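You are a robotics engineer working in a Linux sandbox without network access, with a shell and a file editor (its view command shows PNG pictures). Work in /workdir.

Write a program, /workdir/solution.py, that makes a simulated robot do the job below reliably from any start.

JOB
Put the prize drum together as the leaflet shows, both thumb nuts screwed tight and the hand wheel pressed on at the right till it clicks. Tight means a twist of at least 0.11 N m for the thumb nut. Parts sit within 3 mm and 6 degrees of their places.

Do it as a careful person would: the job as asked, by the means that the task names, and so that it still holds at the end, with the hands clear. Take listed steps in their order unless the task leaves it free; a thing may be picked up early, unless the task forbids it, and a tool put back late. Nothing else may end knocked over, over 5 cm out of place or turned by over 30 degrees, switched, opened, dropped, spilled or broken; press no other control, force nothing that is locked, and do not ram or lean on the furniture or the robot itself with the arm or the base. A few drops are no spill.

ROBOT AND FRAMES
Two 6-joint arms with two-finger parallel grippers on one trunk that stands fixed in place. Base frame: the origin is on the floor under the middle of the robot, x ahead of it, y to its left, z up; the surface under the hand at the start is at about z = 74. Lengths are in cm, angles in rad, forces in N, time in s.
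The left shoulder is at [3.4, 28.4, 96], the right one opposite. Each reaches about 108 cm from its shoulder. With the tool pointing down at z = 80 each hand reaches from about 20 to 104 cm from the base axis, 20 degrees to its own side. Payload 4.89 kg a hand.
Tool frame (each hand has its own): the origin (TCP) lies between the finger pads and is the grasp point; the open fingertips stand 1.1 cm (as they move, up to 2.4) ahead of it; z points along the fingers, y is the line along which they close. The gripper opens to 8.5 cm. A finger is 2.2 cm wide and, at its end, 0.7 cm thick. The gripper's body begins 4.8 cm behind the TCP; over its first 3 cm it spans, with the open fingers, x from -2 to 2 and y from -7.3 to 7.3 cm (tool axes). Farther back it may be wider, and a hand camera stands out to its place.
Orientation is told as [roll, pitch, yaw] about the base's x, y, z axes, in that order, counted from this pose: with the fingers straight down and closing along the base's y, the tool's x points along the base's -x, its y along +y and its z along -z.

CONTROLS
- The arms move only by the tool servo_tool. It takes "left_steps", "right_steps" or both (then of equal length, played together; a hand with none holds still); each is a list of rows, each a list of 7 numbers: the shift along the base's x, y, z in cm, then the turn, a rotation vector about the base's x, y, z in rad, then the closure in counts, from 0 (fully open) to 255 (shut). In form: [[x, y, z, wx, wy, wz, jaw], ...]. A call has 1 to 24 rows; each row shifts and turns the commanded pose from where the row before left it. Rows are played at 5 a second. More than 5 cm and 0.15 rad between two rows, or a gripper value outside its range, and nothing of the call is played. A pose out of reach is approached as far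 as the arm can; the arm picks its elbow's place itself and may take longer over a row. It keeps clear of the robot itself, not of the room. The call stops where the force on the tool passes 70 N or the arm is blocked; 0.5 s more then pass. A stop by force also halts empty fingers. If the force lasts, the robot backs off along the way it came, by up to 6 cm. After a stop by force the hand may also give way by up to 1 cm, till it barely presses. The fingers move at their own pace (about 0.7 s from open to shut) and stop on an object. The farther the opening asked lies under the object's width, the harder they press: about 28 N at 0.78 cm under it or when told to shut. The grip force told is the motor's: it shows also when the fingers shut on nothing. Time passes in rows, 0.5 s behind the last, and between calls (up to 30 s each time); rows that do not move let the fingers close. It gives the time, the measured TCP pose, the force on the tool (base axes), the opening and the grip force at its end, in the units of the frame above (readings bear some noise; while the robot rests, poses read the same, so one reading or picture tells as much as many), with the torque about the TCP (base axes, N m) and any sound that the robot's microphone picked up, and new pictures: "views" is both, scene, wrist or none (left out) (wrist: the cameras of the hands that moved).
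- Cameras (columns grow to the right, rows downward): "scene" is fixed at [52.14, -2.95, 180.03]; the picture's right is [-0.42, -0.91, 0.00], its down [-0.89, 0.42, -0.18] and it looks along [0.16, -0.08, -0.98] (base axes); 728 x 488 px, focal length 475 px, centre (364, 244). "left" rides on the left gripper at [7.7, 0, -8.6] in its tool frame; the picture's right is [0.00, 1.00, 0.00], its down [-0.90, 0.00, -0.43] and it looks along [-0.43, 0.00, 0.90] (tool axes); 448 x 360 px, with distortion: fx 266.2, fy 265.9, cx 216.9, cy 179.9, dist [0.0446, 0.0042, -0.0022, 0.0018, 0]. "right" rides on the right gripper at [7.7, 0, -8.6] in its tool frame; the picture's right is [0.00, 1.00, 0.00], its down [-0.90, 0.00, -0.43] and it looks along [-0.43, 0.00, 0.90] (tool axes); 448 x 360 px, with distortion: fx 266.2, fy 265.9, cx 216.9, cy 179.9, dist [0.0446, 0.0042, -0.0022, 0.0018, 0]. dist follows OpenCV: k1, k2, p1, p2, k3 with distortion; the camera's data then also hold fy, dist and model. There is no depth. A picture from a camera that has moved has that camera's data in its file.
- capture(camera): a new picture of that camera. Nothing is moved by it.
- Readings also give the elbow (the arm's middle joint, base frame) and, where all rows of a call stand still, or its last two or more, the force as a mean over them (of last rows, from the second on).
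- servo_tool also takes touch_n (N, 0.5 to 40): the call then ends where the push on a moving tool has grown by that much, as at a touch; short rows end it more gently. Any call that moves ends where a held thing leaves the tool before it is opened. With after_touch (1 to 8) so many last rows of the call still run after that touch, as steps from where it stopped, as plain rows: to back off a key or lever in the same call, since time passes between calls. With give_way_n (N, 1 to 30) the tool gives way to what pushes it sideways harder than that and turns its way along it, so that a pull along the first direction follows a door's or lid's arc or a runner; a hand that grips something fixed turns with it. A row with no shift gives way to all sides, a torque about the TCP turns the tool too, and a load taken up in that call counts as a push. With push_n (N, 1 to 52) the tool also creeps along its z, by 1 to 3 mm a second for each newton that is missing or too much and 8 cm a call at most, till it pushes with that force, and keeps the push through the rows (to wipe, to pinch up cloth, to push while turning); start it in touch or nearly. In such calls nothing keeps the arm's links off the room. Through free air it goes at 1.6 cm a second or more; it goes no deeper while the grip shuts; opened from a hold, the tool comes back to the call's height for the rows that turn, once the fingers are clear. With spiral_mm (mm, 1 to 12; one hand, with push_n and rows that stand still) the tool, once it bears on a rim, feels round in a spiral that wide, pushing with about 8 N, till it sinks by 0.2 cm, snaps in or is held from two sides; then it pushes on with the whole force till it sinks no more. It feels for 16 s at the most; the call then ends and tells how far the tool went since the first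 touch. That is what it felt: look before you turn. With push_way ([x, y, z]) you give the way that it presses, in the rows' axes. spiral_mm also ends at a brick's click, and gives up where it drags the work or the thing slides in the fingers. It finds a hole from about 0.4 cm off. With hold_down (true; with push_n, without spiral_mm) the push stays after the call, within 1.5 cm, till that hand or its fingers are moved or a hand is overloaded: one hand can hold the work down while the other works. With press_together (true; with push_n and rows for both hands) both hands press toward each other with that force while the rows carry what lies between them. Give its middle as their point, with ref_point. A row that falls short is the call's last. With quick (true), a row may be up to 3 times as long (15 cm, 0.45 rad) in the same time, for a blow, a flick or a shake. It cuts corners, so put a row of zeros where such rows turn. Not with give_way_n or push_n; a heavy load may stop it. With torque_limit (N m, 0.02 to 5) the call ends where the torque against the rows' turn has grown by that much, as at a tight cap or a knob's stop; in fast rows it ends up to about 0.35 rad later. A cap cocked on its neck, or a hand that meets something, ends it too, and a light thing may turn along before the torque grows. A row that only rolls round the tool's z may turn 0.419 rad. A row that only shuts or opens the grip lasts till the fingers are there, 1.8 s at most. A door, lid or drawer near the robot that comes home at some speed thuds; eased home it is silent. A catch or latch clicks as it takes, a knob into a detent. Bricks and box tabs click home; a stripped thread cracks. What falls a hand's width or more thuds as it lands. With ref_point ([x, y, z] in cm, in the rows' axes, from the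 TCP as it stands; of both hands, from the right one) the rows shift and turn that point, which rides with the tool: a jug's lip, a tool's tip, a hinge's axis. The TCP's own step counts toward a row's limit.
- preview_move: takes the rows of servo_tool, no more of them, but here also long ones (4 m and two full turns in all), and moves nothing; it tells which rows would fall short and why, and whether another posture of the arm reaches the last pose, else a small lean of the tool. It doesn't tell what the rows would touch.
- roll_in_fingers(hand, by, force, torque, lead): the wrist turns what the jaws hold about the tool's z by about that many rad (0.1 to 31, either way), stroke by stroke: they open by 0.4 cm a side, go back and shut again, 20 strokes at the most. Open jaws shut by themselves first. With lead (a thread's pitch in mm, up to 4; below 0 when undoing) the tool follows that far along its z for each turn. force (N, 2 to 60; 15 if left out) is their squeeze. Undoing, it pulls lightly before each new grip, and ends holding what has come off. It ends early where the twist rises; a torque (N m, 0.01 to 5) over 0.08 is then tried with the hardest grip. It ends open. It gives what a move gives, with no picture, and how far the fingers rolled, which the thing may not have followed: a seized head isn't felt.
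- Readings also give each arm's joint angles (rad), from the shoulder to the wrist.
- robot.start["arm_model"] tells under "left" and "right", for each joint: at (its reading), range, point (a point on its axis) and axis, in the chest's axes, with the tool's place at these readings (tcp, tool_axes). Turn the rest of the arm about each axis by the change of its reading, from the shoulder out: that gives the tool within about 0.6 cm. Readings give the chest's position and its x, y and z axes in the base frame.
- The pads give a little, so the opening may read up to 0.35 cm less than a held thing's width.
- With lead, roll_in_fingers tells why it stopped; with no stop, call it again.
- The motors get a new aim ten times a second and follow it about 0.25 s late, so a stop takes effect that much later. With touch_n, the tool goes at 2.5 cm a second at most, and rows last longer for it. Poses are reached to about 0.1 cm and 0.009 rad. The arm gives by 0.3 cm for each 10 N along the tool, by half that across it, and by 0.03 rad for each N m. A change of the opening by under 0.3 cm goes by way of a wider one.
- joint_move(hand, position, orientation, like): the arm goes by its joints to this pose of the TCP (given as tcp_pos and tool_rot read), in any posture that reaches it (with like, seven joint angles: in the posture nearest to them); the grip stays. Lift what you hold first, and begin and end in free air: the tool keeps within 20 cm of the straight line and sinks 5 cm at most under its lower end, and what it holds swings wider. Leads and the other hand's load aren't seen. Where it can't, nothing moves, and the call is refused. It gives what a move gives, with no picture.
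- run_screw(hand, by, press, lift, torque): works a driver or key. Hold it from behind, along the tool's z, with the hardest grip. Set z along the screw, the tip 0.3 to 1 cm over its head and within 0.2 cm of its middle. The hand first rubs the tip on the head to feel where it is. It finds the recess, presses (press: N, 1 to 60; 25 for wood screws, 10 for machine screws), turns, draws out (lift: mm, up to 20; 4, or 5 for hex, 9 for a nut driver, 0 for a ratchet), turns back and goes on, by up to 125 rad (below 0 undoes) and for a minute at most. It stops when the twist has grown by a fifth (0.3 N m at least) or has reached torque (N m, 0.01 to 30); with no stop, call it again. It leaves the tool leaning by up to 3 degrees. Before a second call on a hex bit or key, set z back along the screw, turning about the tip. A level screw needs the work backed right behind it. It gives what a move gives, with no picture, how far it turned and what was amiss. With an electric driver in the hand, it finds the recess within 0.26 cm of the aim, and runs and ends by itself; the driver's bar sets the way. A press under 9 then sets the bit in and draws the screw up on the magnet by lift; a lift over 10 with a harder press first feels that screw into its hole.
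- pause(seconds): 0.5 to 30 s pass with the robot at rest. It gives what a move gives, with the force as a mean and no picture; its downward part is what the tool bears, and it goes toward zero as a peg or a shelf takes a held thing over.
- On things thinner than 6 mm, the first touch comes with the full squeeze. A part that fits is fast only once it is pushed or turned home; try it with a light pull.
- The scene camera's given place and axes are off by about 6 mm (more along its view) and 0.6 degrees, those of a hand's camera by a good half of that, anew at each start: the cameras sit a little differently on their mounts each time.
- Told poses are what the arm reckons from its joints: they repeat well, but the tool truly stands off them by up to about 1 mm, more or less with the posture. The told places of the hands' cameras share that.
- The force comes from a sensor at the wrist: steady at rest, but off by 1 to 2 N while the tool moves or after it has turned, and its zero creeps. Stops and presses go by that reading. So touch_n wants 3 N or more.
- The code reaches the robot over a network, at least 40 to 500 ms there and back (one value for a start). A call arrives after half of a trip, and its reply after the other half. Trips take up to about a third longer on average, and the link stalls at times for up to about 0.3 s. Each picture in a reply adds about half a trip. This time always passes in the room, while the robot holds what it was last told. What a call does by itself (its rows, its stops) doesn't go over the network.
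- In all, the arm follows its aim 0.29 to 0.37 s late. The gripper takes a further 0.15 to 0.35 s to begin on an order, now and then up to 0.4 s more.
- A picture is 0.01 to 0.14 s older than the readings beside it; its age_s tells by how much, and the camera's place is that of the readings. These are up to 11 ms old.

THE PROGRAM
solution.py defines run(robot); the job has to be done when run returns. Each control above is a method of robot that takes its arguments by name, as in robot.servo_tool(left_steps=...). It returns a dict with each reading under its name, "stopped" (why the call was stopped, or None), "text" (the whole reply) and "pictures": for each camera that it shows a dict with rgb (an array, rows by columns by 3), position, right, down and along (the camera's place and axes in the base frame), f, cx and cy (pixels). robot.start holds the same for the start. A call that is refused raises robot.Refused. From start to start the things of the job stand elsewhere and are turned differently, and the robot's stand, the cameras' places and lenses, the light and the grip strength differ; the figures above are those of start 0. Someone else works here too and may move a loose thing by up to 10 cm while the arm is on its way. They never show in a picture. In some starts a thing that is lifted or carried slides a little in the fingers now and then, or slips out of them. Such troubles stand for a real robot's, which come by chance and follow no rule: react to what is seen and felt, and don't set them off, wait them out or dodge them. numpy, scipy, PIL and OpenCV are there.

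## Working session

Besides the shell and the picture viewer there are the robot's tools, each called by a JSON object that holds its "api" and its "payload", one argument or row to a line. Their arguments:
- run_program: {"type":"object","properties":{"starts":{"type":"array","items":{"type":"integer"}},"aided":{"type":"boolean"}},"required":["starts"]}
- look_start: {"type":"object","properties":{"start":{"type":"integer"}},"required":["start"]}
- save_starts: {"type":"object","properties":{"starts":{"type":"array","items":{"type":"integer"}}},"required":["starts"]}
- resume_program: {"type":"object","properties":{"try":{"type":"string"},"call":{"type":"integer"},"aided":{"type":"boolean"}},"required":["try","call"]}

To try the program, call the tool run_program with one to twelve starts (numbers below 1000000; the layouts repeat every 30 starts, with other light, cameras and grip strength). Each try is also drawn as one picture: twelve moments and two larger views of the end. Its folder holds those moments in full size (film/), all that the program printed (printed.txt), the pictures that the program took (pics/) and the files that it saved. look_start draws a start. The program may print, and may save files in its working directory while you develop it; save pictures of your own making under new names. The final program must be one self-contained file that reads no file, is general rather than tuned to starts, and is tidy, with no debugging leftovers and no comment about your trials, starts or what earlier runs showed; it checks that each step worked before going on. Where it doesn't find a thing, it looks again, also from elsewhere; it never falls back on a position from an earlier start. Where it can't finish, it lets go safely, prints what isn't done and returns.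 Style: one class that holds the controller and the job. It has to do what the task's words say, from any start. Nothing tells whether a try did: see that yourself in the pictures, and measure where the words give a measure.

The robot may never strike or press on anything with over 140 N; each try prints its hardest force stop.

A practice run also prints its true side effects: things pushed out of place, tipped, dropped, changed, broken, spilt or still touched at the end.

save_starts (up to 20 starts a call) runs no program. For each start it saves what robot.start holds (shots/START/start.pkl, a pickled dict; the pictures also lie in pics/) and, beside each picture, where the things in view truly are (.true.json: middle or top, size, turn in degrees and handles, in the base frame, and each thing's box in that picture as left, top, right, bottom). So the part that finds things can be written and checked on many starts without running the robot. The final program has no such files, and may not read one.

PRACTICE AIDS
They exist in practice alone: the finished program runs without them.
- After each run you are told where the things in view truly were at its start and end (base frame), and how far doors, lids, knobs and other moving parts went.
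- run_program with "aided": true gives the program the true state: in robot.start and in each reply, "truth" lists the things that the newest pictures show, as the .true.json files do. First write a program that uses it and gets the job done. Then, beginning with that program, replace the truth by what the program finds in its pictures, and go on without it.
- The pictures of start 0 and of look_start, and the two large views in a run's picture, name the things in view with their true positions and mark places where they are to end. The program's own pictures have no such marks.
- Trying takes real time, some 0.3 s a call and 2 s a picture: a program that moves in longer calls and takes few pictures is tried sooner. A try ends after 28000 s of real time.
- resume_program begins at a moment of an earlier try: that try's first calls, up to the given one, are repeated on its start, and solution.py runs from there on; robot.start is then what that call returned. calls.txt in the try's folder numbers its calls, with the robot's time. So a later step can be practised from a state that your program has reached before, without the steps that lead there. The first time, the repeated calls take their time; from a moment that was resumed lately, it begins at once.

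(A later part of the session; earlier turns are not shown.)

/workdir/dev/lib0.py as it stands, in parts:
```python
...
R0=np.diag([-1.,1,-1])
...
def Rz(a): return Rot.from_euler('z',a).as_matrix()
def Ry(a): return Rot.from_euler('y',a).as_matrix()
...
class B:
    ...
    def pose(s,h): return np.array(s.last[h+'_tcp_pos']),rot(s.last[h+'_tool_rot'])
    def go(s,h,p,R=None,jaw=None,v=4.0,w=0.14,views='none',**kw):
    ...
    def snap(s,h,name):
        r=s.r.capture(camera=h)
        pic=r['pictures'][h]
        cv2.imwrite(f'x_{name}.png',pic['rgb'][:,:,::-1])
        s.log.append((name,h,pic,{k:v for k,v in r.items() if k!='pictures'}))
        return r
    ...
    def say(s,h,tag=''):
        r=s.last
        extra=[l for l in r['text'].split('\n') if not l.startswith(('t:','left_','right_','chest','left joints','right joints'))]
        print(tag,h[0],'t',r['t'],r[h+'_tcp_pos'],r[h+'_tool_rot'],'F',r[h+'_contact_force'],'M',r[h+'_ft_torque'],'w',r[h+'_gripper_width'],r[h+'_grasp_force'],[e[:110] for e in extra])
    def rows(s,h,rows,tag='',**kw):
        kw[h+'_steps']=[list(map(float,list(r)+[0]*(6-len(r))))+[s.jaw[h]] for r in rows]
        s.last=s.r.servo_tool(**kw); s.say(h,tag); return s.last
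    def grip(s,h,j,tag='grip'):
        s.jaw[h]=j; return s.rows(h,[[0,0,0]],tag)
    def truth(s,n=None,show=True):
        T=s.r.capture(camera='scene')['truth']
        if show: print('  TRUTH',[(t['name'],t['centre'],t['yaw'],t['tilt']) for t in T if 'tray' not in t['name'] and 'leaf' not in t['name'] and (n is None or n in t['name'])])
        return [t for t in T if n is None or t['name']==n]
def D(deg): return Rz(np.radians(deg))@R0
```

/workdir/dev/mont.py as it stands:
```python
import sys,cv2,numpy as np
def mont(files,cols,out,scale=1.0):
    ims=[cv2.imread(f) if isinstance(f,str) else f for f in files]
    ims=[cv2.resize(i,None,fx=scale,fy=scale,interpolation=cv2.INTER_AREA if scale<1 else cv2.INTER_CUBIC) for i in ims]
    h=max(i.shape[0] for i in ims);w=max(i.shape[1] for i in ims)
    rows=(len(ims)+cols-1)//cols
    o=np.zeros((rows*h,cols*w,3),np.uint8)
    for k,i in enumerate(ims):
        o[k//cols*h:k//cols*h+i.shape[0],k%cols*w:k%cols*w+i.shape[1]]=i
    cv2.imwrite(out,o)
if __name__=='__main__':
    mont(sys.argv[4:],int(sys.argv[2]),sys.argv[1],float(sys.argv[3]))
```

```bash
cd /workdir; R=$(ls -d runs/* | tail -1); cat $R/printed.txt | cut -c1-400 | grep -v '^ [lr] t'| head -42; python3 dev/mont.py v/a.png 4 1 $R/x_*.png
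```

```text
grip l t 11.6 [41.69, 18.43, 77.96] [-0.002, 0.0, 0.0] F [-0.2, -0.8, 2.7] M [0.15, 0.04, 0.01] w 5.36 26.3 []
down l t 19.7 [56.77, -2.73, 79.95] [0.0, 0.0, 0.0] F [-0.1, -0.3, 1.1] M [0.04, 0.0, -0.01] w 5.24 24.1 ['stopped in row 5 (left hand): the force on the tool changed by as much as was asked; the commanded pose now li']
  TRUTH [('catch dish', [56.8, -2.7, 77.9], -51.0, 0)]
grip l t 22.1 [56.68, -2.77, 79.96] [0.0, 0.0, 0.0] F [0.7, -0.4, -0.8] M [0.06, 0.12, -0.01] w 6.52 0.1 []
grip l t 31.3 [49.46, 19.29, 85.31] [0.0, -0.002, -0.07] F [0.9, 0.1, 0.8] M [-0.02, 0.12, 0.01] w 2.2 27.1 []
down l t 41.6 [65.15, -9.31, 87.59] [0.0, 0.005, -1.538] F [0.3, 0.0, 0.3] M [-0.02, 0.0, 0.0] w 2.2 27.2 ['stopped in row 4 (left hand): the force on the tool changed by as much as was asked; the commanded pose now li']
push l t 50.7 [64.87, -9.52, 85.57] [0.005, 0.011, -1.539] F [-0.3, 1.1, 1.4] M [-0.02, -0.04, 0.01] w 2.2 26.7 ['the left tool went since the first touch: [-0.26, -0.19, -2.01]', 'stopped in row 5 (left hand): it sank and bears again, or is held from two sides; the commanded pose is now th']
  TRUTH [('drum post', [64.9, -9.5, 81.0], -88.0, 2), ('drum post', [58.5, 18.7, 80.9], -4.0, 0)]
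grip l t 53.1 [64.87, -9.51, 85.57] [0.005, 0.011, -1.539] F [-0.6, -0.2, -0.3] M [0.03, -0.08, 0.0] w 5.21 0.1 []
grip l t 62.4 [58.44, 18.7, 85.27] [-0.002, 0.002, -0.073] F [-0.1, -1.7, -3.4] M [0.15, -0.01, -0.08] w 2.2 26.5 []
down l t 73.7 [64.54, 4.38, 86.59] [0.0, -0.002, -1.531] F [-0.2, 0.4, 1.4] M [-0.05, -0.03, 0.01] w 2.2 26.5 ['stopped in row 9 (left hand): the force on the tool changed by as much as was asked; the commanded pose now li']
push l t 91.4 [64.49, 4.4, 86.26] [0.005, 0.001, -1.567] F [-0.3, 0.7, 9.6] M [0.03, -0.08, 0.24] w 2.2 26.6 ['the left tool went since the first touch: [-0.08, 0.05, -0.33]']
  TRUTH [('drum post', [64.9, -9.3, 80.9], -88.0, 0), ('drum post', [64.5, 4.3, 80.9], -89.0, 0)]
grip l t 94.4 [64.49, 4.37, 86.26] [0.005, 0.002, -1.564] F [-0.5, 0.1, 0.7] M [-0.01, -0.05, -0.01] w 5.21 0.1 []
grip r t 106.4 [60.49, -40.93, 82.94] [0.002, 0.002, -0.211] F [-0.8, 0.5, 0.8] M [-0.1, -0.13, 0.0] w 5.0 26.5 []
lifted r t 110.5 [60.54, -40.91, 99.61] [0.002, 0.002, -0.211] F [-0.9, 0.3, -1.6] M [-0.03, -0.16, 0.0] w 5.0 25.1 []
  TRUTH [('prize drum', [64.9, -3.6, 88.1], -116.0, 90)]
down r t 121.2 [64.87, -2.51, 88.66] [0.002, 0.003, 0.035] F [-0.4, 0.1, 0.6] M [-0.02, -0.02, -0.01] w 5.0 25.8 ['stopped in row 17 (right hand): the force on the tool changed by as much as was asked; the commanded pose now ']
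  TRUTH [('prize drum', [64.9, -3.6, 85.3], -157.0, 90)]
grip r t 124.2 [64.87, -2.5, 88.66] [0.002, 0.003, 0.035] F [-0.3, 0.0, -0.1] M [-0.03, -0.07, 0.01] w 7.24 0.1 []
  TRUTH [('drum base', [61.7, -2.6, 75.4], -88.0, 0), ('drum post', [64.9, -9.3, 80.9], -88.0, 0), ('drum post', [64.5, 4.3, 80.9], -88.0, 0), ('prize drum', [64.7, -3.6, 85.3], 2.0, 90), ('catch dish', [56.5, -2.8, 77.3], -51.0, 0), ('thumb nut', [58.9, 29.3, 75.7], 71.0, 0), ('thumb nut', [50.9, 33.0, 75.7], 141.0, 0), ('hand wheel', [50.4, -20.4, 75.4], -9.0, 0)]
grip l t 137.2 [58.88, 29.38, 77.49] [-0.001, -0.001, -0.001] F [0.3, -2.1, -2.5] M [0.2, 0.02, -0.09] w 2.68 26.9 []
down l t 147.6 [65.06, -9.35, 89.66] [0.002, 0.0, -0.002] F [0.1, 0.7, 0.3] M [-0.1, 0.05, 0.0] w 2.68 27.2 ['stopped in row 6 (left hand): the force on the tool changed by as much as was asked; the commanded pose now li']
  TRUTH [('thumb nut', [65.1, -9.3, 87.9], 72.0, 0)]
push l t 150.3 [65.02, -9.28, 89.18] [0.0, -0.001, -0.002] F [0.9, 0.2, -2.1] M [-0.12, 0.04, -0.01] w 2.68 26.6 []
  TRUTH [('thumb nut', [65.1, -9.3, 87.5], 72.0, 1)]
roll l t 194.4 [65.01, -9.27, 88.99] [0.009, -0.011, -2.569] F [0.2, 2.7, 4.1] M [-0.3, 0.08, 0.14] w 4.05 0.1 ['fingers rolled: 12.008', 'strokes: 5']
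  TRUTH [('thumb nut', [64.9, -9.3, 87.1], 106.0, 0)]
roll l t 232.4 [65.0, -9.3, 88.86] [0.0, -0.016, -2.112] F [0.0, 2.8, 2.9] M [-0.31, 0.02, 0.13] w 4.05 0.0 ['fingers rolled: 6.021', 'strokes: 4', 'stopped: the twist at the wrist rose to the torque asked for']
  TRUTH [('thumb nut', [64.9, -9.3, 87.0], 75.0, 0)]
roll l t 246.1 [64.98, -9.3, 88.85] [0.0, -0.016, -2.234] F [-0.8, 2.5, 3.9] M [-0.27, -0.11, 0.12] w 4.01 0.0 ['fingers rolled: 0.017', 'strokes: 2', 'stopped: the twist at the wrist rose to the torque asked for']
  TRUTH [('thumb nut', [64.9, -9.3, 87.0], 73.0, 0)]
grip l t 260.8 [50.87, 33.02, 77.48] [0.0, -0.003, 0.002] F [0.3, 1.0, 0.3] M [-0.13, 0.03, 0.01] w 2.64 26.4 []
down l t 271.3 [64.55, 4.3, 89.2] [-0.002, 0.002, 0.002] F [-0.5, -0.6, 0.3] M [0.03, -0.08, 0.0] w 2.68 26.8 ['stopped in row 8 (left hand): the force on the tool changed by as much as was asked; the commanded pose now li']
  TRUTH [('thumb nut', [64.9, -9.3, 87.0], 73.0, 0), ('thumb nut', [64.5, 4.3, 87.4], 141.0, 0)]
push l t 274.1 [64.58, 4.36, 89.17] [-0.005, 0.0, 0.001] F [-0.7, -1.7, 4.3] M [-0.06, -0.04, -0.02] w 2.68 26.5 []
  TRUTH [('thumb nut', [64.9, -9.3, 87.0], 73.0, 0), ('thumb nut', [64.6, 4.3, 87.4], 141.0, 0)]
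roll l t 318.1 [64.58, 4.28, 88.97] [-0.012, -0.009, -2.57] F [0.0, 2.0, 3.6] M [-0.21, 0.01, 0.12] w 4.08 0.1 ['fingers rolled: 12.008', 'strokes: 5']
  TRUTH [('thumb nut', [64.9, -9.3, 87.0], 72.0, 0), ('thumb nut', [64.5, 4.2, 87.1], 174.0, 0)]
roll l t 356.0 [64.66, 4.21, 88.87] [-0.009, 0.002, -2.054] F [-0.3, 1.6, 3.3] M [-0.16, -0.02, 0.1] w 4.08 0.1 ['fingers rolled: 5.847', 'strokes: 4', 'stopped: the twist at the wrist rose to the torque asked for']
  TRUTH [('thumb nut', [64.9, -9.3, 87.0], 72.0, 0), ('thumb nut', [64.5, 4.2, 87.0], 141.0, 0)]
roll l t 369.6 [64.62, 4.22, 88.87] [-0.009, 0.0, -2.127] F [-0.1, 1.1, 4.0] M [-0.07, 0.0, 0.1] w 4.01 0.1 ['fingers rolled: 0.017', 'strokes: 2', 'stopped: the twist at the wrist rose to the torque asked for']
```

View /workdir/v/a.png

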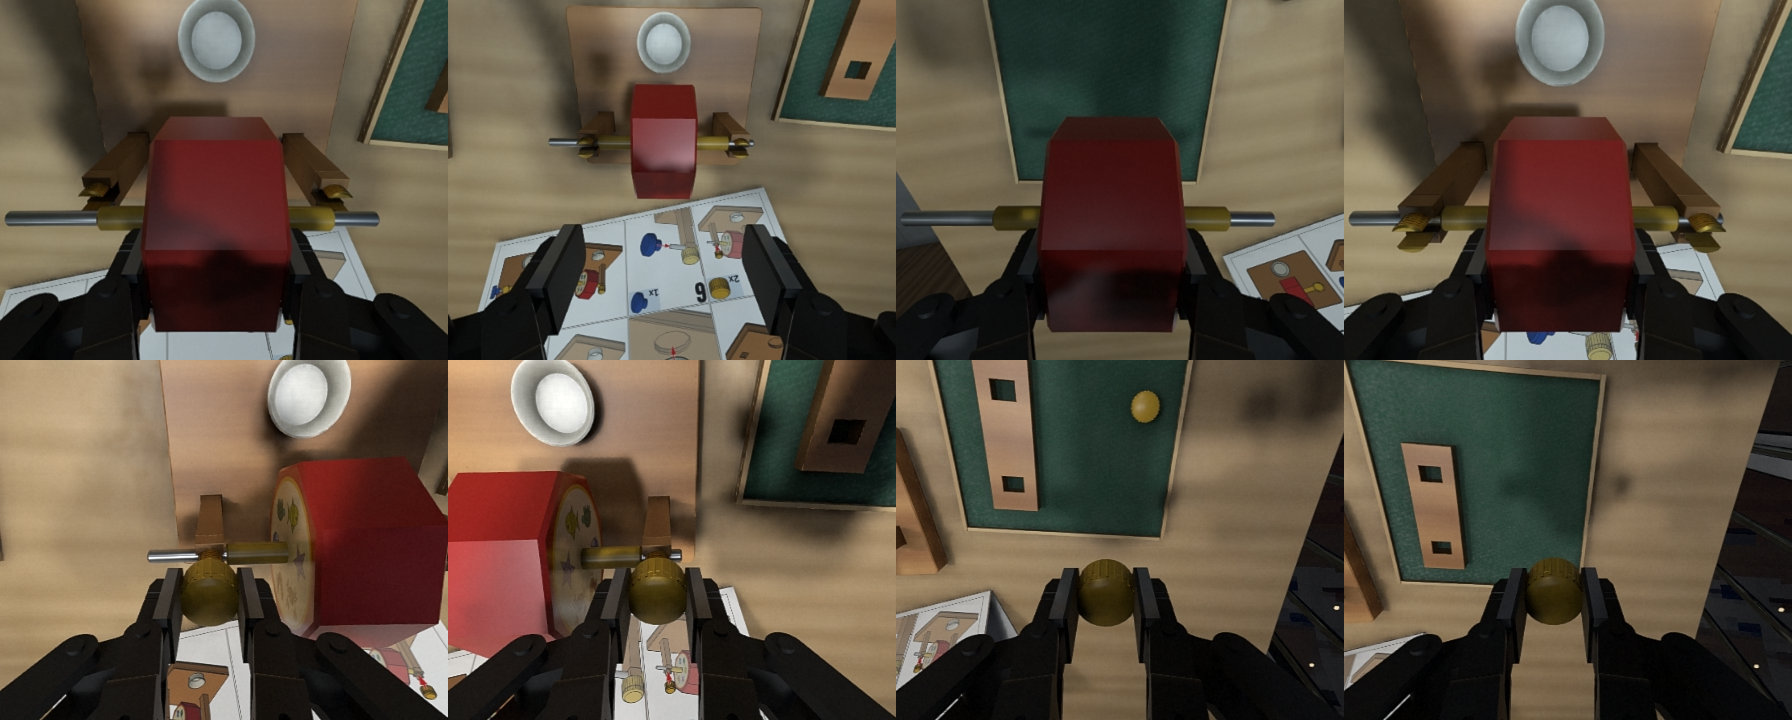

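```bash
cd /workdir; cat > dev/e4.py <<'E'
def run(robot):
    b=B(robot); b.last=robot.pause(seconds=0.5)
    def f(n): return b.truth(n,False)
    by=-88.4; Rb=Rz(np.radians(by))
    def L(x,y,z): return np.array([61.7,-2.6,74.])+Rb@[x,y,z]
    h='right'
    w=np.array([50.4,-20.4,76.25]); R=Ry(np.radians(-30))@R0
    b.go(h,w-R[:,2]*10,R); b.go(h,w-R[:,2]*1.0,R,v=2); b.go(h,w-R[:,2]*1.0,R,v=2); b.grip(h,255)
    p,Rm=b.pose(h); off=Rm.T@(w-p)
    b.go(h,p+[0,0,12]); b.snap(h,'held'); b.truth('hand wheel')
    R=Rz(np.radians(by))@Ry(np.radians(60))@R0
    ax=np.array([64.7,-2.5,85.3]); u=Rb[:,0]
    def at(x): return ax+u*(x+2.25)-R@off
    b.go(h,at(16)+[0,0,4],R); b.go(h,at(11),R); b.go(h,at(11),R); b.say(h); b.snap(h,'pre'); b.truth('hand wheel')
    for i in range(8):
        b.rows(h,[-u*0.15]*2,'in'); print([ (t['name'][:6],t['centre'],t['yaw'],t['tilt']) for t in b.truth(None,False) if t['name'] in('hand wheel','drum base')])
    b.snap(h,'post')
    pickle.dump(b.log,open('log.pkl','wb'))
E
cat dev/lib0.py dev/e4.py > solution.py
```

```text
(no output)
```

{"api": "resume_program", "payload": {
  "try": "runs/005_start7",
  "call": 99,
  "aided": true
}}

```text
start 7: the program ran to its end; ended at 418 s after 30 calls; force stops 0; side effects: drum wheel is still touched; picture: runs/006_start7/film.png
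truly, at the start (base frame, cm): drum base middle [61.7, -2.6, 75.4], turned -88.0 degrees; drum post middle [49.5, 19.2, 80.9], turned -4.0 degrees; drum post middle [58.5, 18.7, 80.9], turned -4.0 degrees; prize drum middle [60.3, -42.0, 79.6], turned 142.0 degrees; catch dish middle [41.7, 18.4, 75.9], turned -44.0 degrees; thumb nut middle [58.9, 29.3, 75.7], turned 71.0 degrees; thumb nut middle [50.9, 33.0, 75.7], turned 141.0 degrees; hand wheel middle [50.4, -20.4, 75.4], turned -9.0 degrees; prize drum leaflet middle [89.1, -5.3, 87.3], turned -74.0 degrees; drum post tray middle [52.3, 24.6, 75.2], turned -94.0 degrees; drum wheel tray middle [56.0, -40.4, 74.7], turned -102.0 degrees
truly, at the end (base frame, cm): drum base middle [61.7, -2.6, 75.4], turned -88.0 degrees; drum post middle [64.9, -9.2, 81.0], turned -88.0 degrees; drum post middle [64.5, 4.4, 81.0], turned -88.0 degrees; prize drum middle [64.8, -3.2, 85.3], turned 2.0 degrees; catch dish middle [56.5, -2.8, 77.3], turned -51.0 degrees; thumb nut middle [64.9, -9.1, 87.0], turned 72.0 degrees; thumb nut middle [64.5, 4.6, 87.0], turned 141.0 degrees; hand wheel middle [65.1, -12.7, 85.3], turned -179.0 degrees; prize drum leaflet middle [89.1, -5.3, 87.3], turned -74.0 degrees; drum wheel tray middle [56.0, -40.4, 74.7], turned -102.0 degrees; drum post tray middle [52.3, 24.6, 75.2], turned -94.0 degrees
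grip r t 388.9 [49.91, -20.39, 77.03] [-0.002, -0.523, 0.0] F [0.2, 0.2, -1.7] M [-0.03, -0.08, 0.0] w 4.12 26.5 []
  TRUTH [('hand wheel', [50.4, -20.4, 87.5], -9.0, 1)]
 r t 398.9 [65.11, -16.54, 85.79] [0.009, 1.047, -1.536] F [-3.8, 1.4, 1.3] M [-0.35, -0.21, -0.41] w 4.12 26.6 []
  TRUTH [('hand wheel', [65.1, -15.0, 85.3], -179.0, 90)]
in r t 401.7 [65.05, -16.27, 85.78] [0.009, 1.047, -1.536] F [-3.4, 0.8, 1.3] M [-0.29, -0.16, -0.34] w 4.12 26.7 []
[('drum b', [61.7, -2.6, 75.4], -88.0, 0), ('hand w', [65.1, -14.7, 85.3], -179.0, 90)]
in r t 403.9 [65.11, -15.97, 85.82] [0.009, 1.047, -1.534] F [-3.3, 0.6, 1.1] M [-0.25, -0.16, -0.37] w 4.12 26.4 []
[('drum b', [61.7, -2.6, 75.4], -88.0, 0), ('hand w', [65.1, -14.4, 85.3], -179.0, 90)]
in r t 406.0 [65.14, -15.67, 85.81] [0.009, 1.047, -1.536] F [-3.4, 0.6, 0.7] M [-0.24, -0.17, -0.36] w 4.12 26.3 []
[('drum b', [61.7, -2.6, 75.4], -88.0, 0), ('hand w', [65.2, -14.1, 85.3], -179.0, 90)]
in r t 408.1 [65.07, -15.4, 85.79] [0.009, 1.047, -1.536] F [-3.5, 0.6, 0.9] M [-0.24, -0.18, -0.36] w 4.12 26.9 []
[('drum b', [61.7, -2.6, 75.4], -88.0, 0), ('hand w', [65.1, -13.9, 85.3], -179.0, 90)]
in r t 410.2 [65.12, -15.05, 85.81] [0.01, 1.047, -1.534] F [-3.2, 1.0, 0.7] M [-0.25, -0.17, -0.33] w 4.12 26.7 []
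[('drum b', [61.7, -2.6, 75.4], -88.0, 0), ('hand w', [65.1, -13.5, 85.3], -179.0, 90)]
in r t 412.4 [65.15, -14.76, 85.82] [0.009, 1.047, -1.536] F [-3.3, 1.1, 0.8] M [-0.26, -0.17, -0.32] w 4.12 26.5 []
[('drum b', [61.7, -2.6, 75.4], -88.0, 0), ('hand w', [65.2, -13.2, 85.3], -179.0, 90)]
in r t 414.6 [65.07, -14.48, 85.81] [0.007, 1.047, -1.536] F [-3.2, 0.5, 0.9] M [-0.29, -0.15, -0.32] w 4.12 26.8 []
[('drum b', [61.7, -2.6, 75.4], -88.0, 0), ('hand w', [65.1, -13.0, 85.3], -179.0, 90)]
in r t 416.6 [65.11, -14.23, 85.83] [0.009, 1.046, -1.536] F [-3.2, -0.6, 1.1] M [-0.31, -0.15, -0.33] w 4.12 26.3 []
[('drum b', [61.7, -2.6, 75.4], -88.0, 0), ('hand w', [65.1, -12.7, 85.3], -179.0, 90)]
```

```bash
cd /workdir; R=$(ls -d runs/* | tail -1); head -5 $R/printed.txt | cut -c1-200; python3 dev/mont.py v/a.png 3 1.3 $R/x_*.png
```

```text
grip r t 388.9 [49.91, -20.39, 77.03] [-0.002, -0.523, 0.0] F [0.2, 0.2, -1.7] M [-0.03, -0.08, 0.0] w 4.12 26.5 []
  TRUTH [('hand wheel', [50.4, -20.4, 87.5], -9.0, 1)]
 r t 398.9 [65.11, -16.54, 85.79] [0.009, 1.047, -1.536] F [-3.8, 1.4, 1.3] M [-0.35, -0.21, -0.41] w 4.12 26.6 []
  TRUTH [('hand wheel', [65.1, -15.0, 85.3], -179.0, 90)]
in r t 401.7 [65.05, -16.27, 85.78] [0.009, 1.047, -1.536] F [-3.4, 0.8, 1.3] M [-0.29, -0.16, -0.34] w 4.12 26.7 []
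```

View /workdir/v/a.png

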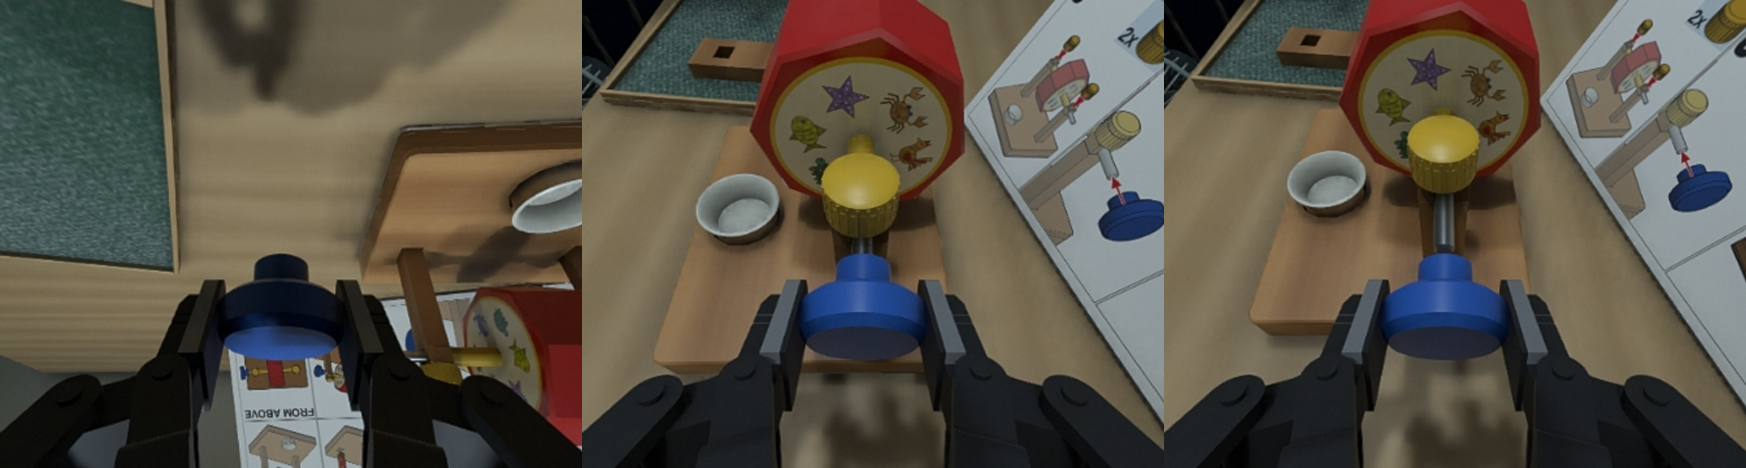

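```bash
cd /workdir; tail -3 runs/006_start7/calls.txt; cat > dev/e5.py <<'E'
def run(robot):
    b=B(robot); b.last=robot.pause(seconds=0.5); h='right'; b.jaw[h]=255
    u=Rz(np.radians(-88.4))[:,0]
    def tr(): print([ (t['name'][:6],t['centre'],t['yaw'],t['tilt']) for t in b.truth(None,False) if t['name'] in('hand wheel','drum base','prize drum')])
    for i in range(5):
        b.rows(h,[-u*0.15]*2,'in'); tr()
    pickle.dump(b.log,open('log.pkl','wb'))
E
cat dev/lib0.py dev/e5.py > solution.py
```

```text
127 416.6 s servo_tool
128 417.1 s capture
129 417.8 s capture
```

{"api": "resume_program", "payload": {
  "try": "runs/006_start7",
  "call": 129,
  "aided": true
}}

```text
start 7: the program ran to its end; ended at 430 s after 11 calls; force stops 0; side effects: drum wheel is still touched; picture: runs/007_start7/film.png
truly, at the start (base frame, cm): drum base middle [61.7, -2.6, 75.4], turned -88.0 degrees; drum post middle [49.5, 19.2, 80.9], turned -4.0 degrees; drum post middle [58.5, 18.7, 80.9], turned -4.0 degrees; prize drum middle [60.3, -42.0, 79.6], turned 142.0 degrees; catch dish middle [41.7, 18.4, 75.9], turned -44.0 degrees; thumb nut middle [58.9, 29.3, 75.7], turned 71.0 degrees; thumb nut middle [50.9, 33.0, 75.7], turned 141.0 degrees; hand wheel middle [50.4, -20.4, 75.4], turned -9.0 degrees; prize drum leaflet middle [89.1, -5.3, 87.3], turned -74.0 degrees; drum post tray middle [52.3, 24.6, 75.2], turned -94.0 degrees; drum wheel tray middle [56.0, -40.4, 74.7], turned -102.0 degrees
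truly, at the end (base frame, cm): drum base middle [62.0, -1.9, 75.4], turned -86.0 degrees; drum post middle [65.3, -8.4, 81.0], turned -86.0 degrees; drum post middle [64.6, 5.5, 81.0], turned -86.0 degrees; prize drum middle [64.9, -1.9, 85.4], turned 2.0 degrees; catch dish middle [56.8, -2.3, 77.3], turned -49.0 degrees; thumb nut middle [65.1, -8.4, 87.0], turned 75.0 degrees; thumb nut middle [64.7, 6.0, 87.0], turned 143.0 degrees; hand wheel middle [65.2, -11.3, 85.3], turned -180.0 degrees; prize drum leaflet middle [89.1, -5.3, 87.3], turned -74.0 degrees; drum wheel tray middle [56.0, -40.4, 74.7], turned -102.0 degrees; drum post tray middle [52.3, 24.6, 75.2], turned -94.0 degrees
in r t 420.9 [65.09, -14.05, 85.89] [0.01, 1.047, -1.532] F [-3.6, -2.4, 1.1] M [-0.29, -0.17, -0.33] w 4.12 26.8 []
[('drum b', [61.7, -2.6, 75.4], -88.0, 0), ('prize ', [64.8, -3.0, 85.3], 2.0, 90), ('hand w', [65.1, -12.4, 85.3], -179.0, 90)]
in r t 423.0 [65.17, -13.82, 85.87] [0.012, 1.047, -1.531] F [-3.7, -6.1, 1.1] M [-0.21, -0.11, -0.17] w 4.12 26.3 []
[('drum b', [61.7, -2.6, 75.4], -88.0, 0), ('prize ', [64.9, -2.8, 85.3], 2.0, 90), ('hand w', [65.2, -12.2, 85.3], -179.0, 90)]
in r t 425.1 [65.16, -13.55, 85.83] [0.01, 1.047, -1.534] F [-2.5, -5.8, 0.5] M [-0.29, -0.14, -0.3] w 4.12 26.7 []
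[('drum b', [61.9, -2.4, 75.4], -87.0, 0), ('prize ', [64.9, -2.5, 85.3], 2.0, 90), ('hand w', [65.1, -11.9, 85.3], -180.0, 90)]
in r t 427.2 [65.16, -13.24, 85.86] [0.012, 1.047, -1.532] F [-1.8, -7.1, 1.9] M [-0.3, -0.14, -0.26] w 4.12 26.7 []
[('drum b', [62.0, -2.1, 75.4], -86.0, 0), ('prize ', [64.9, -2.2, 85.3], 3.0, 90), ('hand w', [65.2, -11.6, 85.3], 180.0, 90)]
in r t 429.4 [65.18, -12.99, 85.87] [0.012, 1.045, -1.531] F [-2.5, -6.6, 1.0] M [-0.32, -0.14, -0.2] w 4.12 27.0 []
[('drum b', [62.0, -1.9, 75.4], -86.0, 0), ('prize ', [64.9, -1.9, 85.4], 2.0, 90), ('hand w', [65.2, -11.3, 85.3], -180.0, 90)]
```

```bash
cd /workdir; cat > dev/e5.py <<'E'
def run(robot):
    b=B(robot); b.last=robot.pause(seconds=0.5); h='right'; b.jaw[h]=255
    by=-88.4; Rb=Rz(np.radians(by)); u=Rb[:,0]
    def tr(): print([ (t['name'][:6],t['centre'],t['yaw'],t['tilt']) for t in b.truth(None,False) if t['name'] in('hand wheel','drum base','prize drum')])
    ax=np.array([64.7,-2.5,85.3])
    R=D(by)
    b.go('left',ax-u*11+[0,0,12],R,jaw=255); b.go('left',ax-u*11+[0,0,1.3],R)
    b.rows('left',[u*0.2]*12,'back',touch_n=3); tr()
    for i in range(9):
        b.rows(h,[-u*0.1]*2,'in'); print(b.last['left_contact_force']); tr()
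        if 'click' in b.last['text']: break
    b.rows(h,[-u*0.1]*2,'in'); tr()
    b.rows('left',[-u*0.5]*4,'off'); b.rows('left',[[0,0,3]]*4); b.go('left',[50,35,105],R0)
    b.rows(h,[u*0.2]*8,'pull',touch_n=5); tr()
    b.grip(h,60); b.rows(h,[-b.pose(h)[1][:,2]*3]*3); tr()
    b.go(h,[55,-20,105],R0)
    b.go(h,ax+[0,0,15],D(by+90),jaw=0); b.go(h,ax+[0,0,3.8],D(by+90)); b.grip(h,255); b.truth()
    b.rows(h,[[0,0,0,0,0,0.1]]*8,'turn'); b.truth()
    b.rows(h,[[0,0,0,0,0,0.1]]*8,'turn'); b.truth()
    b.rows(h,[[0,-0.5,0,0,0,0]]*8,'drag'); b.truth()
    b.rows(h,[[-0.5,0,0,0,0,0]]*8,'drag'); b.truth()
    b.rows(h,[[0,0,0.3,0,0,0]]*3,'lift'); b.truth()
    b.rows(h,[[0,0,-0.3,0,0,0]]*3,'lower'); b.truth()
    b.grip(h,0); b.rows(h,[[0,0,3]]*4)
    pickle.dump(b.log,open('log.pkl','wb'))
E
sed -i "s/print('  TRUTH',\[(t\['name'\],/print('  TRUTH',[(t['name'][-5:],/" dev/lib0.py
cat dev/lib0.py dev/e5.py > solution.py
```

```text
(no output)
```

{"api": "resume_program", "payload": {
  "try": "runs/006_start7",
  "call": 129,
  "aided": true
}}

```text
start 7: the program ran to its end; ended at 500 s after 52 calls; force stops 0; side effects: none; picture: runs/008_start7/film.png
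truly, at the start (base frame, cm): drum base middle [61.7, -2.6, 75.4], turned -88.0 degrees; drum post middle [49.5, 19.2, 80.9], turned -4.0 degrees; drum post middle [58.5, 18.7, 80.9], turned -4.0 degrees; prize drum middle [60.3, -42.0, 79.6], turned 142.0 degrees; catch dish middle [41.7, 18.4, 75.9], turned -44.0 degrees; thumb nut middle [58.9, 29.3, 75.7], turned 71.0 degrees; thumb nut middle [50.9, 33.0, 75.7], turned 141.0 degrees; hand wheel middle [50.4, -20.4, 75.4], turned -9.0 degrees; prize drum leaflet middle [89.1, -5.3, 87.3], turned -74.0 degrees; drum post tray middle [52.3, 24.6, 75.2], turned -94.0 degrees; drum wheel tray middle [56.0, -40.4, 74.7], turned -102.0 degrees
truly, at the end (base frame, cm): drum base middle [61.3, -8.9, 75.4], turned 6.0 degrees; drum post middle [67.8, -5.3, 80.9], turned 6.0 degrees; drum post middle [54.2, -6.6, 81.0], turned 6.0 degrees; prize drum middle [62.0, -5.8, 85.3], turned 96.0 degrees; catch dish middle [61.9, -14.1, 77.3], turned 41.0 degrees; thumb nut middle [67.8, -5.3, 87.0], turned 166.0 degrees; thumb nut middle [54.1, -6.6, 87.0], turned -125.0 degrees; hand wheel middle [71.4, -4.9, 85.3], turned -85.0 degrees; drum post tray middle [52.3, 24.6, 75.2], turned -94.0 degrees; prize drum leaflet middle [89.1, -5.3, 87.3], turned -74.0 degrees; drum wheel tray middle [56.0, -40.4, 74.7], turned -102.0 degrees
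el', [71.1, -10.9, 85.4], -143.0, 90)]
turn r t 482.0 [64.74, -2.62, 89.04] [0.007, 0.002, 1.604] F [6.8, -4.7, -0.2] M [0.65, 0.95, -0.77] w 5.47 26.7 []
  TRUTH [(' base', [63.7, -5.6, 75.4], -14.0, 0), (' post', [71.2, -4.0, 81.0], -13.0, 4), (' post', [57.7, -1.4, 81.1], -13.0, 4), (' drum', [65.8, -2.9, 85.4], 82.0, 90), (' dish', [62.4, -10.7, 77.3], 21.0, 0), ('b nut', [71.5, -3.7, 87.0], 147.0, 4), ('b nut', [57.6, -1.8, 87.1], -144.0, 4), ('wheel', [75.1, -4.3, 85.4], -100.0, 90)]
drag r t 485.3 [64.59, -6.31, 89.1] [0.01, -0.005, 1.62] F [3.6, 1.0, 0.6] M [0.96, 1.14, -0.3] w 5.04 27.0 []
  TRUTH [(' base', [63.8, -8.3, 75.4], -1.0, 0), (' post', [71.0, -5.5, 81.0], -1.0, 4), (' post', [57.1, -5.6, 81.1], 0.0, 5), (' drum', [65.6, -5.7, 85.6], 94.0, 91), (' dish', [63.7, -13.5, 77.3], 34.0, 0), ('b nut', [71.4, -5.6, 87.0], 160.0, 4), ('b nut', [57.2, -6.1, 87.1], -131.0, 5), ('wheel', [75.0, -5.4, 85.4], 123.0, 91)]
drag r t 488.6 [60.96, -6.54, 89.19] [-0.007, -0.002, 1.628] F [14.4, -2.0, 0.2] M [0.75, 0.8, 0.01] w 5.0 26.0 []
  TRUTH [(' base', [62.1, -8.5, 75.4], 3.0, 0), (' post', [68.6, -5.4, 81.2], 3.0, 3), (' post', [54.7, -6.1, 81.1], 3.0, 5), (' drum', [62.1, -5.9, 85.7], 92.0, 89), (' dish', [62.4, -13.7, 77.3], 38.0, 0), ('b nut', [68.5, -5.6, 87.2], 164.0, 3), ('b nut', [54.1, -6.4, 87.1], -128.0, 5), ('wheel', [71.4, -5.5, 85.7], 78.0, 90)]
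lift r t 491.1 [60.8, -6.53, 89.88] [-0.005, 0.004, 1.626] F [9.7, -4.5, -10.7] M [0.6, 0.52, -0.01] w 5.0 26.3 []
  TRUTH [(' base', [61.4, -8.9, 75.8], 5.0, 2), (' post', [68.1, -5.5, 82.0], 5.0, 3), (' post', [54.3, -6.5, 81.9], 5.0, 2), (' drum', [62.0, -6.0, 86.5], 91.0, 89), (' dish', [62.0, -14.0, 77.7], 41.0, 2), ('b nut', [68.2, -5.7, 88.0], 166.0, 3), ('b nut', [54.1, -6.4, 88.0], -126.0, 2), ('wheel', [71.3, -5.5, 86.7], 66.0, 89)]
lower r t 493.5 [60.76, -6.56, 89.57] [0.004, 0.0, 1.625] F [8.4, -3.7, -0.1] M [0.6, 0.96, -0.04] w 5.0 26.7 []
  TRUTH [(' base', [61.3, -8.9, 75.4], 6.0, 0), (' post', [67.7, -5.5, 81.6], 6.0, 2), (' post', [54.1, -6.5, 81.6], 6.0, 2), (' drum', [61.9, -5.9, 86.0], 92.0, 90), (' dish', [61.9, -14.1, 77.3], 41.0, 0), ('b nut', [67.7, -5.7, 87.7], 166.0, 2), ('b nut', [54.0, -6.3, 87.6], -125.0, 2), ('wheel', [71.2, -5.5, 86.0], 86.0, 90)]
grip r t 497.9 [60.76, -6.56, 89.53] [0.003, 0.0, 1.627] F [7.9, -4.4, 0.1] M [0.67, 0.95, -0.07] w 8.51 0.0 []
 r t 499.8 [60.7, -6.57, 101.04] [0.003, 0.0, 1.627] F [8.2, -4.3, -0.2] M [0.65, 1.0, -0.05] w 8.51 0.0 []
```

```bash
cd /workdir; R=$(ls -d runs/* | tail -1); head -42 $R/printed.txt | cut -c1-230
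```

```text
back l t 427.4 [64.52, 7.13, 86.62] [0.004, -0.003, -1.545] F [-1.0, 0.1, -0.3] M [-0.01, -0.14, -0.01] w 0.0 19.4 ['stopped in row 9 (left hand): the force on the tool changed by as much as was asked; the commanded pose now li']
[('drum b', [61.7, -2.6, 75.4], -88.0, 0), ('prize ', [64.9, -3.3, 85.3], 2.0, 90), ('hand w', [65.1, -12.6, 85.3], -179.0, 90)]
in r t 429.5 [65.2, -14.2, 85.85] [0.009, 1.047, -1.534] F [-3.6, -3.7, 0.8] M [-0.28, -0.12, -0.22] w 4.12 26.4 []
[-0.4, 2.4, 0.0]
[('drum b', [61.7, -2.6, 75.4], -88.0, 0), ('prize ', [64.9, -3.2, 85.3], 2.0, 90), ('hand w', [65.2, -12.5, 85.3], -179.0, 90)]
in r t 431.6 [65.2, -14.12, 85.89] [0.009, 1.045, -1.532] F [-3.5, -6.4, 0.9] M [-0.31, -0.13, -0.25] w 4.12 26.5 []
[-0.4, 4.7, 0.4]
[('drum b', [61.7, -2.6, 75.4], -88.0, 0), ('prize ', [64.9, -3.1, 85.3], 2.0, 90), ('hand w', [65.2, -12.5, 85.3], -179.0, 90)]
in r t 433.8 [65.2, -14.04, 85.94] [0.011, 1.044, -1.533] F [-3.4, -11.3, 0.9] M [-0.32, -0.12, -0.24] w 4.12 26.2 []
[-0.4, 7.3, 0.7]
[('drum b', [61.7, -2.6, 75.4], -88.0, 0), ('prize ', [64.9, -3.0, 85.4], 1.0, 90), ('hand w', [65.2, -12.4, 85.4], -178.0, 90)]
in r t 435.8 [65.22, -13.99, 85.9] [0.012, 1.044, -1.533] F [-3.7, -14.3, 1.6] M [-0.32, -0.17, -0.25] w 4.12 26.2 []
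[-0.6, 8.8, 1.1]
[('drum b', [61.7, -2.6, 75.4], -88.0, 0), ('prize ', [64.9, -3.0, 85.3], 2.0, 90), ('hand w', [65.2, -12.3, 85.3], -179.0, 90)]
in r t 437.9 [65.25, -13.92, 85.95] [0.012, 1.04, -1.532] F [-3.2, -16.4, 1.2] M [-0.42, -0.13, -0.24] w 4.12 26.6 []
[-0.7, 9.4, 1.0]
[('drum b', [61.7, -2.6, 75.4], -88.0, 0), ('prize ', [65.0, -2.9, 85.4], 1.0, 90), ('hand w', [65.2, -12.3, 85.4], -178.0, 90)]
in r t 440.0 [65.25, -13.76, 85.91] [0.01, 1.041, -1.536] F [-3.1, -19.4, 1.6] M [-0.44, -0.15, -0.31] w 4.12 27.1 []
[-0.9, 11.0, 0.9]
[('drum b', [61.7, -2.6, 75.4], -88.0, 0), ('prize ', [65.0, -2.9, 85.4], 2.0, 90), ('hand w', [65.3, -12.2, 85.3], -179.0, 90)]
in r t 442.2 [65.23, -13.6, 85.95] [0.01, 1.041, -1.536] F [-2.9, -19.6, 1.5] M [-0.4, -0.16, -0.29] w 4.08 26.7 []
[-0.8, 10.9, 1.1]
[('drum b', [61.7, -2.6, 75.4], -88.0, 0), ('prize ', [65.0, -2.9, 85.4], 2.0, 90), ('hand w', [65.3, -12.2, 85.4], -178.0, 90)]
in r t 444.3 [65.22, -13.39, 85.89] [0.012, 1.041, -1.534] F [-2.7, -19.5, 1.3] M [-0.4, -0.15, -0.27] w 4.08 26.5 []
[-0.7, 10.8, 0.6]
[('drum b', [61.7, -2.6, 75.4], -88.0, 0), ('prize ', [65.0, -2.9, 85.4], 2.0, 90), ('hand w', [65.2, -12.2, 85.3], -179.0, 90)]
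in r t 446.4 [65.23, -13.17, 85.93] [0.012, 1.041, -1.534] F [-3.0, -19.1, 1.2] M [-0.43, -0.17, -0.29] w 4.08 26.8 []
[-0.9, 11.3, 0.4]
[('drum b', [61.7, -2.6, 75.4], -88.0, 0), ('prize ', [65.0, -2.9, 85.4], 2.0, 90), ('hand w', [65.3, -12.2, 85.4], -179.0, 90)]
in r t 448.6 [65.22, -12.97, 85.9] [0.012, 1.041, -1.534] F [-2.9, -19.4, 1.7] M [-0.44, -0.18, -0.31] w 4.08 26.3 []
[('drum b', [61.7, -2.6, 75.4], -88.0, 0), ('prize ', [65.0, -2.9, 85.3], 2.0, 90), ('hand w', [65.2, -12.2, 85.3], -179.0, 90)]
off l t 451.1 [64.44, 9.15, 86.62] [0.004, -0.003, -1.545] F [-0.6, 0.0, -0.5] M [0.0, -0.1, 0.0] w 0.0 19.5 []
 l t 453.0 [64.41, 9.14, 98.62] [0.004, -0.003, -1.543] F [-0.5, -0.1, -0.1] M [0.02, -0.08, -0.02] w 0.0 19.8 []
pull r t 459.5 [65.24, -13.81, 85.85] [0.01, 1.047, -1.534] F [0.0, 2.4, 0.6] M [-0.05, 0.03, 0.04] w 4.08 26.3 []
[('drum b', [61.9, -2.3, 75.4], -87.0, 0), ('prize ', [65.0, -3.7, 85.4], 3.0, 90), ('hand w', [65.3, -13.0, 85.3], 179.0, 90)]
grip r t 461.8 [65.23, -13.81, 85.86] [0.009, 1.047, -1.536] F [0.3, 0.3, -0.1] M [-0.02, 0.05, 0.05] w 6.55 0.1 []
 r t 463.5 [65.4, -21.67, 90.39] [0.01, 1.047, -1.536] F [0.0, 0.4, 0.0] M [-0.04, 0.0, 0.01] w 6.55 0.1 []
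[('drum b', [61.9, -2.3, 75.4], -87.0, 0), ('prize ', [64.9, -3.3, 85.3], 3.0, 90), ('hand w', [65.4, -12.7, 85.3], -177.0, 90)]
grip r t 474.4 [64.74, -2.57, 89.13] [0.007, -0.002, 0.026] F [3.8, 0.0, -0.2] M [0.27, 0.43, -0.06] w 5.04 26.9 []
  TRUTH [(' base', [61.9, -2.3, 75.4], -87.0, 0), (' post', [65.2, -9.1, 81.0], -87.0, 2), (' post', [64.5, 4.7, 81.0], -87.0, 0), (' drum', [64.9, -3.6, 85.3], 2.0, 90), (' dish', [56.7, -2.6, 77.3], -50.0, 0), ('b nut', [65.2, -
turn r t 477.8 [64.68, -2.61, 89.03] [0.005, -0.002, 0.803] F [5.0, -2.2, -0.1] M [0.46, 0.71, -0.74] w 5.4 26.8 []
  TRUTH [(' base', [61.9, -4.0, 75.4], -57.0, 0), (' post', [68.5, -8.0, 81.0], -57.0, 4), (' post', [60.5, 3.2, 81.0], -57.0, 3), (' drum', [65.4, -3.5, 85.4], 38.0, 90), (' dish', [57.5, -6.8, 77.3], -22.0, 0), ('b nut', [68.9, 
```

```bash
cd /workdir; grep -il -E "click|sound|thud" runs/*/printed.txt runs/*/calls.txt; cat > dev/e6.py <<'E'
def run(robot):
    b=B(robot); b.last=robot.pause(seconds=0.5); h='right'; b.jaw[h]=255
    by=-88.4; Rb=Rz(np.radians(by)); u=Rb[:,0]
    def tr():
        r=robot.capture(camera='scene')
        print('   ',r['text'],[ (t['name'][:6],t['centre'],t['yaw'],t['tilt']) for t in r['truth'] if t['name'] in('hand wheel','drum base','prize drum')],b.last['left_contact_force'])
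    ax=np.array([64.7,-2.5,85.3])
    b.grip(h,60); b.rows(h,[-b.pose(h)[1][:,2]*2]*3); tr()
    b.grip(h,255)
    R=D(by)
    b.go('left',ax-u*11+[0,0,12],R,jaw=255); b.go('left',ax-u*11+[0,0,1.3],R)
    b.rows('left',[u*0.2]*12,'back',touch_n=3); tr()
    R=b.pose(h)[1]; tip=R@[-1.1,0,2.4]
    tip=R@[1.1,0,2.4] if (R@[1.1,0,2.4])@u<tip@u else tip
    b.go(h,ax+u*13.5-tip,R)
    b.rows(h,[-u*0.2]*12,'touch',touch_n=3); tr()
    for i in range(9):
        b.rows(h,[-u*0.15]*2,'in'); tr()
        if 'click' in b.last['text']: print(b.last['text']); break
    b.rows(h,[u*0.5]*6,'out'); tr()
    b.rows('left',[-u*0.5]*4,'off'); tr()
E
cat dev/lib0.py dev/e6.py > solution.py
```

```text
(no output)
```

{"api": "resume_program", "payload": {
  "try": "runs/006_start7",
  "call": 129,
  "aided": true
}}

```text
start 7: the program ran to its end; ended at 464 s after 34 calls; force stops 0; side effects: none; picture: runs/009_start7/film.png
truly, at the start (base frame, cm): drum base middle [61.7, -2.6, 75.4], turned -88.0 degrees; drum post middle [49.5, 19.2, 80.9], turned -4.0 degrees; drum post middle [58.5, 18.7, 80.9], turned -4.0 degrees; prize drum middle [60.3, -42.0, 79.6], turned 142.0 degrees; catch dish middle [41.7, 18.4, 75.9], turned -44.0 degrees; thumb nut middle [58.9, 29.3, 75.7], turned 71.0 degrees; thumb nut middle [50.9, 33.0, 75.7], turned 141.0 degrees; hand wheel middle [50.4, -20.4, 75.4], turned -9.0 degrees; prize drum leaflet middle [89.1, -5.3, 87.3], turned -74.0 degrees; drum post tray middle [52.3, 24.6, 75.2], turned -94.0 degrees; drum wheel tray middle [56.0, -40.4, 74.7], turned -102.0 degrees
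truly, at the end (base frame, cm): drum base middle [61.7, -2.6, 75.4], turned -88.0 degrees; drum post middle [64.9, -9.3, 80.9], turned -88.0 degrees; drum post middle [64.5, 4.3, 80.9], turned -88.0 degrees; prize drum middle [64.8, -3.7, 85.3], turned 2.0 degrees; catch dish middle [56.5, -2.8, 77.3], turned -51.0 degrees; thumb nut middle [64.9, -9.3, 87.0], turned 72.0 degrees; thumb nut middle [64.5, 4.3, 87.0], turned 141.0 degrees; hand wheel middle [65.1, -13.1, 85.3], turned -178.0 degrees; drum post tray middle [52.3, 24.6, 75.2], turned -94.0 degrees; prize drum leaflet middle [89.1, -5.3, 87.3], turned -74.0 degrees; drum wheel tray middle [56.0, -40.4, 74.7], turned -102.0 degrees
.0, 85.3], -177.0, 90)] [-0.4, 7.3, -0.7]
in r t 445.2 [65.14, -16.94, 85.62] [0.011, 1.046, -1.532] F [-0.2, -12.1, 0.5] M [-0.07, -0.03, -0.06] w 0.0 16.7 []
    taken [('drum b', [61.7, -2.6, 75.4], -88.0, 0), ('prize ', [64.8, -3.6, 85.3], 1.0, 90), ('hand w', [65.1, -12.9, 85.4], -177.0, 90)] [-0.6, 11.7, -0.2]
in r t 447.3 [65.17, -16.77, 85.61] [0.01, 1.044, -1.534] F [0.3, -16.6, 0.4] M [-0.03, -0.02, -0.01] w 0.0 17.1 []
    taken [('drum b', [61.7, -2.6, 75.4], -88.0, 0), ('prize ', [64.8, -3.4, 85.3], 1.0, 90), ('hand w', [65.1, -12.8, 85.4], -177.0, 90)] [-1.1, 15.4, 0.0]
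in r t 449.5 [65.18, -16.62, 85.56] [0.01, 1.044, -1.534] F [0.2, -20.3, 0.2] M [-0.04, -0.04, -0.03] w 0.0 17.1 []
    taken [('drum b', [61.7, -2.6, 75.4], -88.0, 0), ('prize ', [64.9, -3.3, 85.3], 2.0, 90), ('hand w', [65.2, -12.6, 85.3], -178.0, 90)] [-0.9, 19.1, 0.5]
in r t 451.6 [65.16, -16.51, 85.6] [0.01, 1.042, -1.536] F [-0.2, -25.0, 0.1] M [-0.03, -0.1, -0.09] w 0.0 17.2 []
    taken [('drum b', [61.7, -2.6, 75.4], -88.0, 0), ('prize ', [64.9, -3.2, 85.3], 1.0, 90), ('hand w', [65.1, -12.5, 85.4], -178.0, 90)] [-1.0, 22.1, 0.9]
in r t 453.9 [65.25, -16.4, 85.64] [0.012, 1.042, -1.536] F [0.1, -31.0, 0.4] M [-0.05, -0.06, -0.06] w 0.0 17.4 []
    taken [('drum b', [61.7, -2.6, 75.4], -88.0, 0), ('prize ', [64.9, -3.1, 85.4], 1.0, 90), ('hand w', [65.2, -12.4, 85.4], -177.0, 90)] [-1.4, 25.3, 1.5]
in r t 456.0 [65.28, -16.31, 85.76] [0.012, 1.04, -1.534] F [0.4, -36.6, 0.6] M [-0.04, -0.02, -0.04] w 0.0 17.2 []
    taken [('drum b', [61.7, -2.6, 75.4], -88.0, 0), ('prize ', [64.9, -3.0, 85.4], 0.0, 89), ('hand w', [65.2, -12.3, 85.5], -175.0, 89)] [-1.4, 28.0, 0.9]
in r t 458.1 [65.28, -16.24, 85.72] [0.014, 1.04, -1.534] F [0.1, -41.1, 1.0] M [-0.07, -0.05, -0.07] w 0.0 17.0 []
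    taken [('drum b', [61.7, -2.6, 75.4], -88.0, 0), ('prize ', [64.9, -2.9, 85.4], 0.0, 90), ('hand w', [65.3, -12.3, 85.5], -176.0, 90)] [-1.3, 30.5, 1.2]
out r t 461.1 [65.11, -17.66, 85.57] [0.01, 1.049, -1.534] F [-0.1, 0.2, 0.1] M [0.01, -0.01, -0.03] w 0.0 16.9 []
    taken [('drum b', [61.7, -2.6, 75.4], -88.0, 0), ('prize ', [64.8, -4.0, 85.3], 2.0, 90), ('hand w', [65.1, -13.3, 85.3], -178.0, 90)] [-0.4, 0.7, -0.6]
off l t 463.6 [64.47, 8.4, 86.62] [0.002, -0.004, -1.543] F [-0.7, -0.1, -0.8] M [0.01, -0.1, -0.01] w 0.0 21.7 []
    taken [('drum b', [61.7, -2.6, 75.4], -88.0, 0), ('prize ', [64.8, -3.7, 85.3], 2.0, 90), ('hand w', [65.1, -13.1, 85.3], -178.0, 90)] [-0.7, -0.1, -0.8]
```

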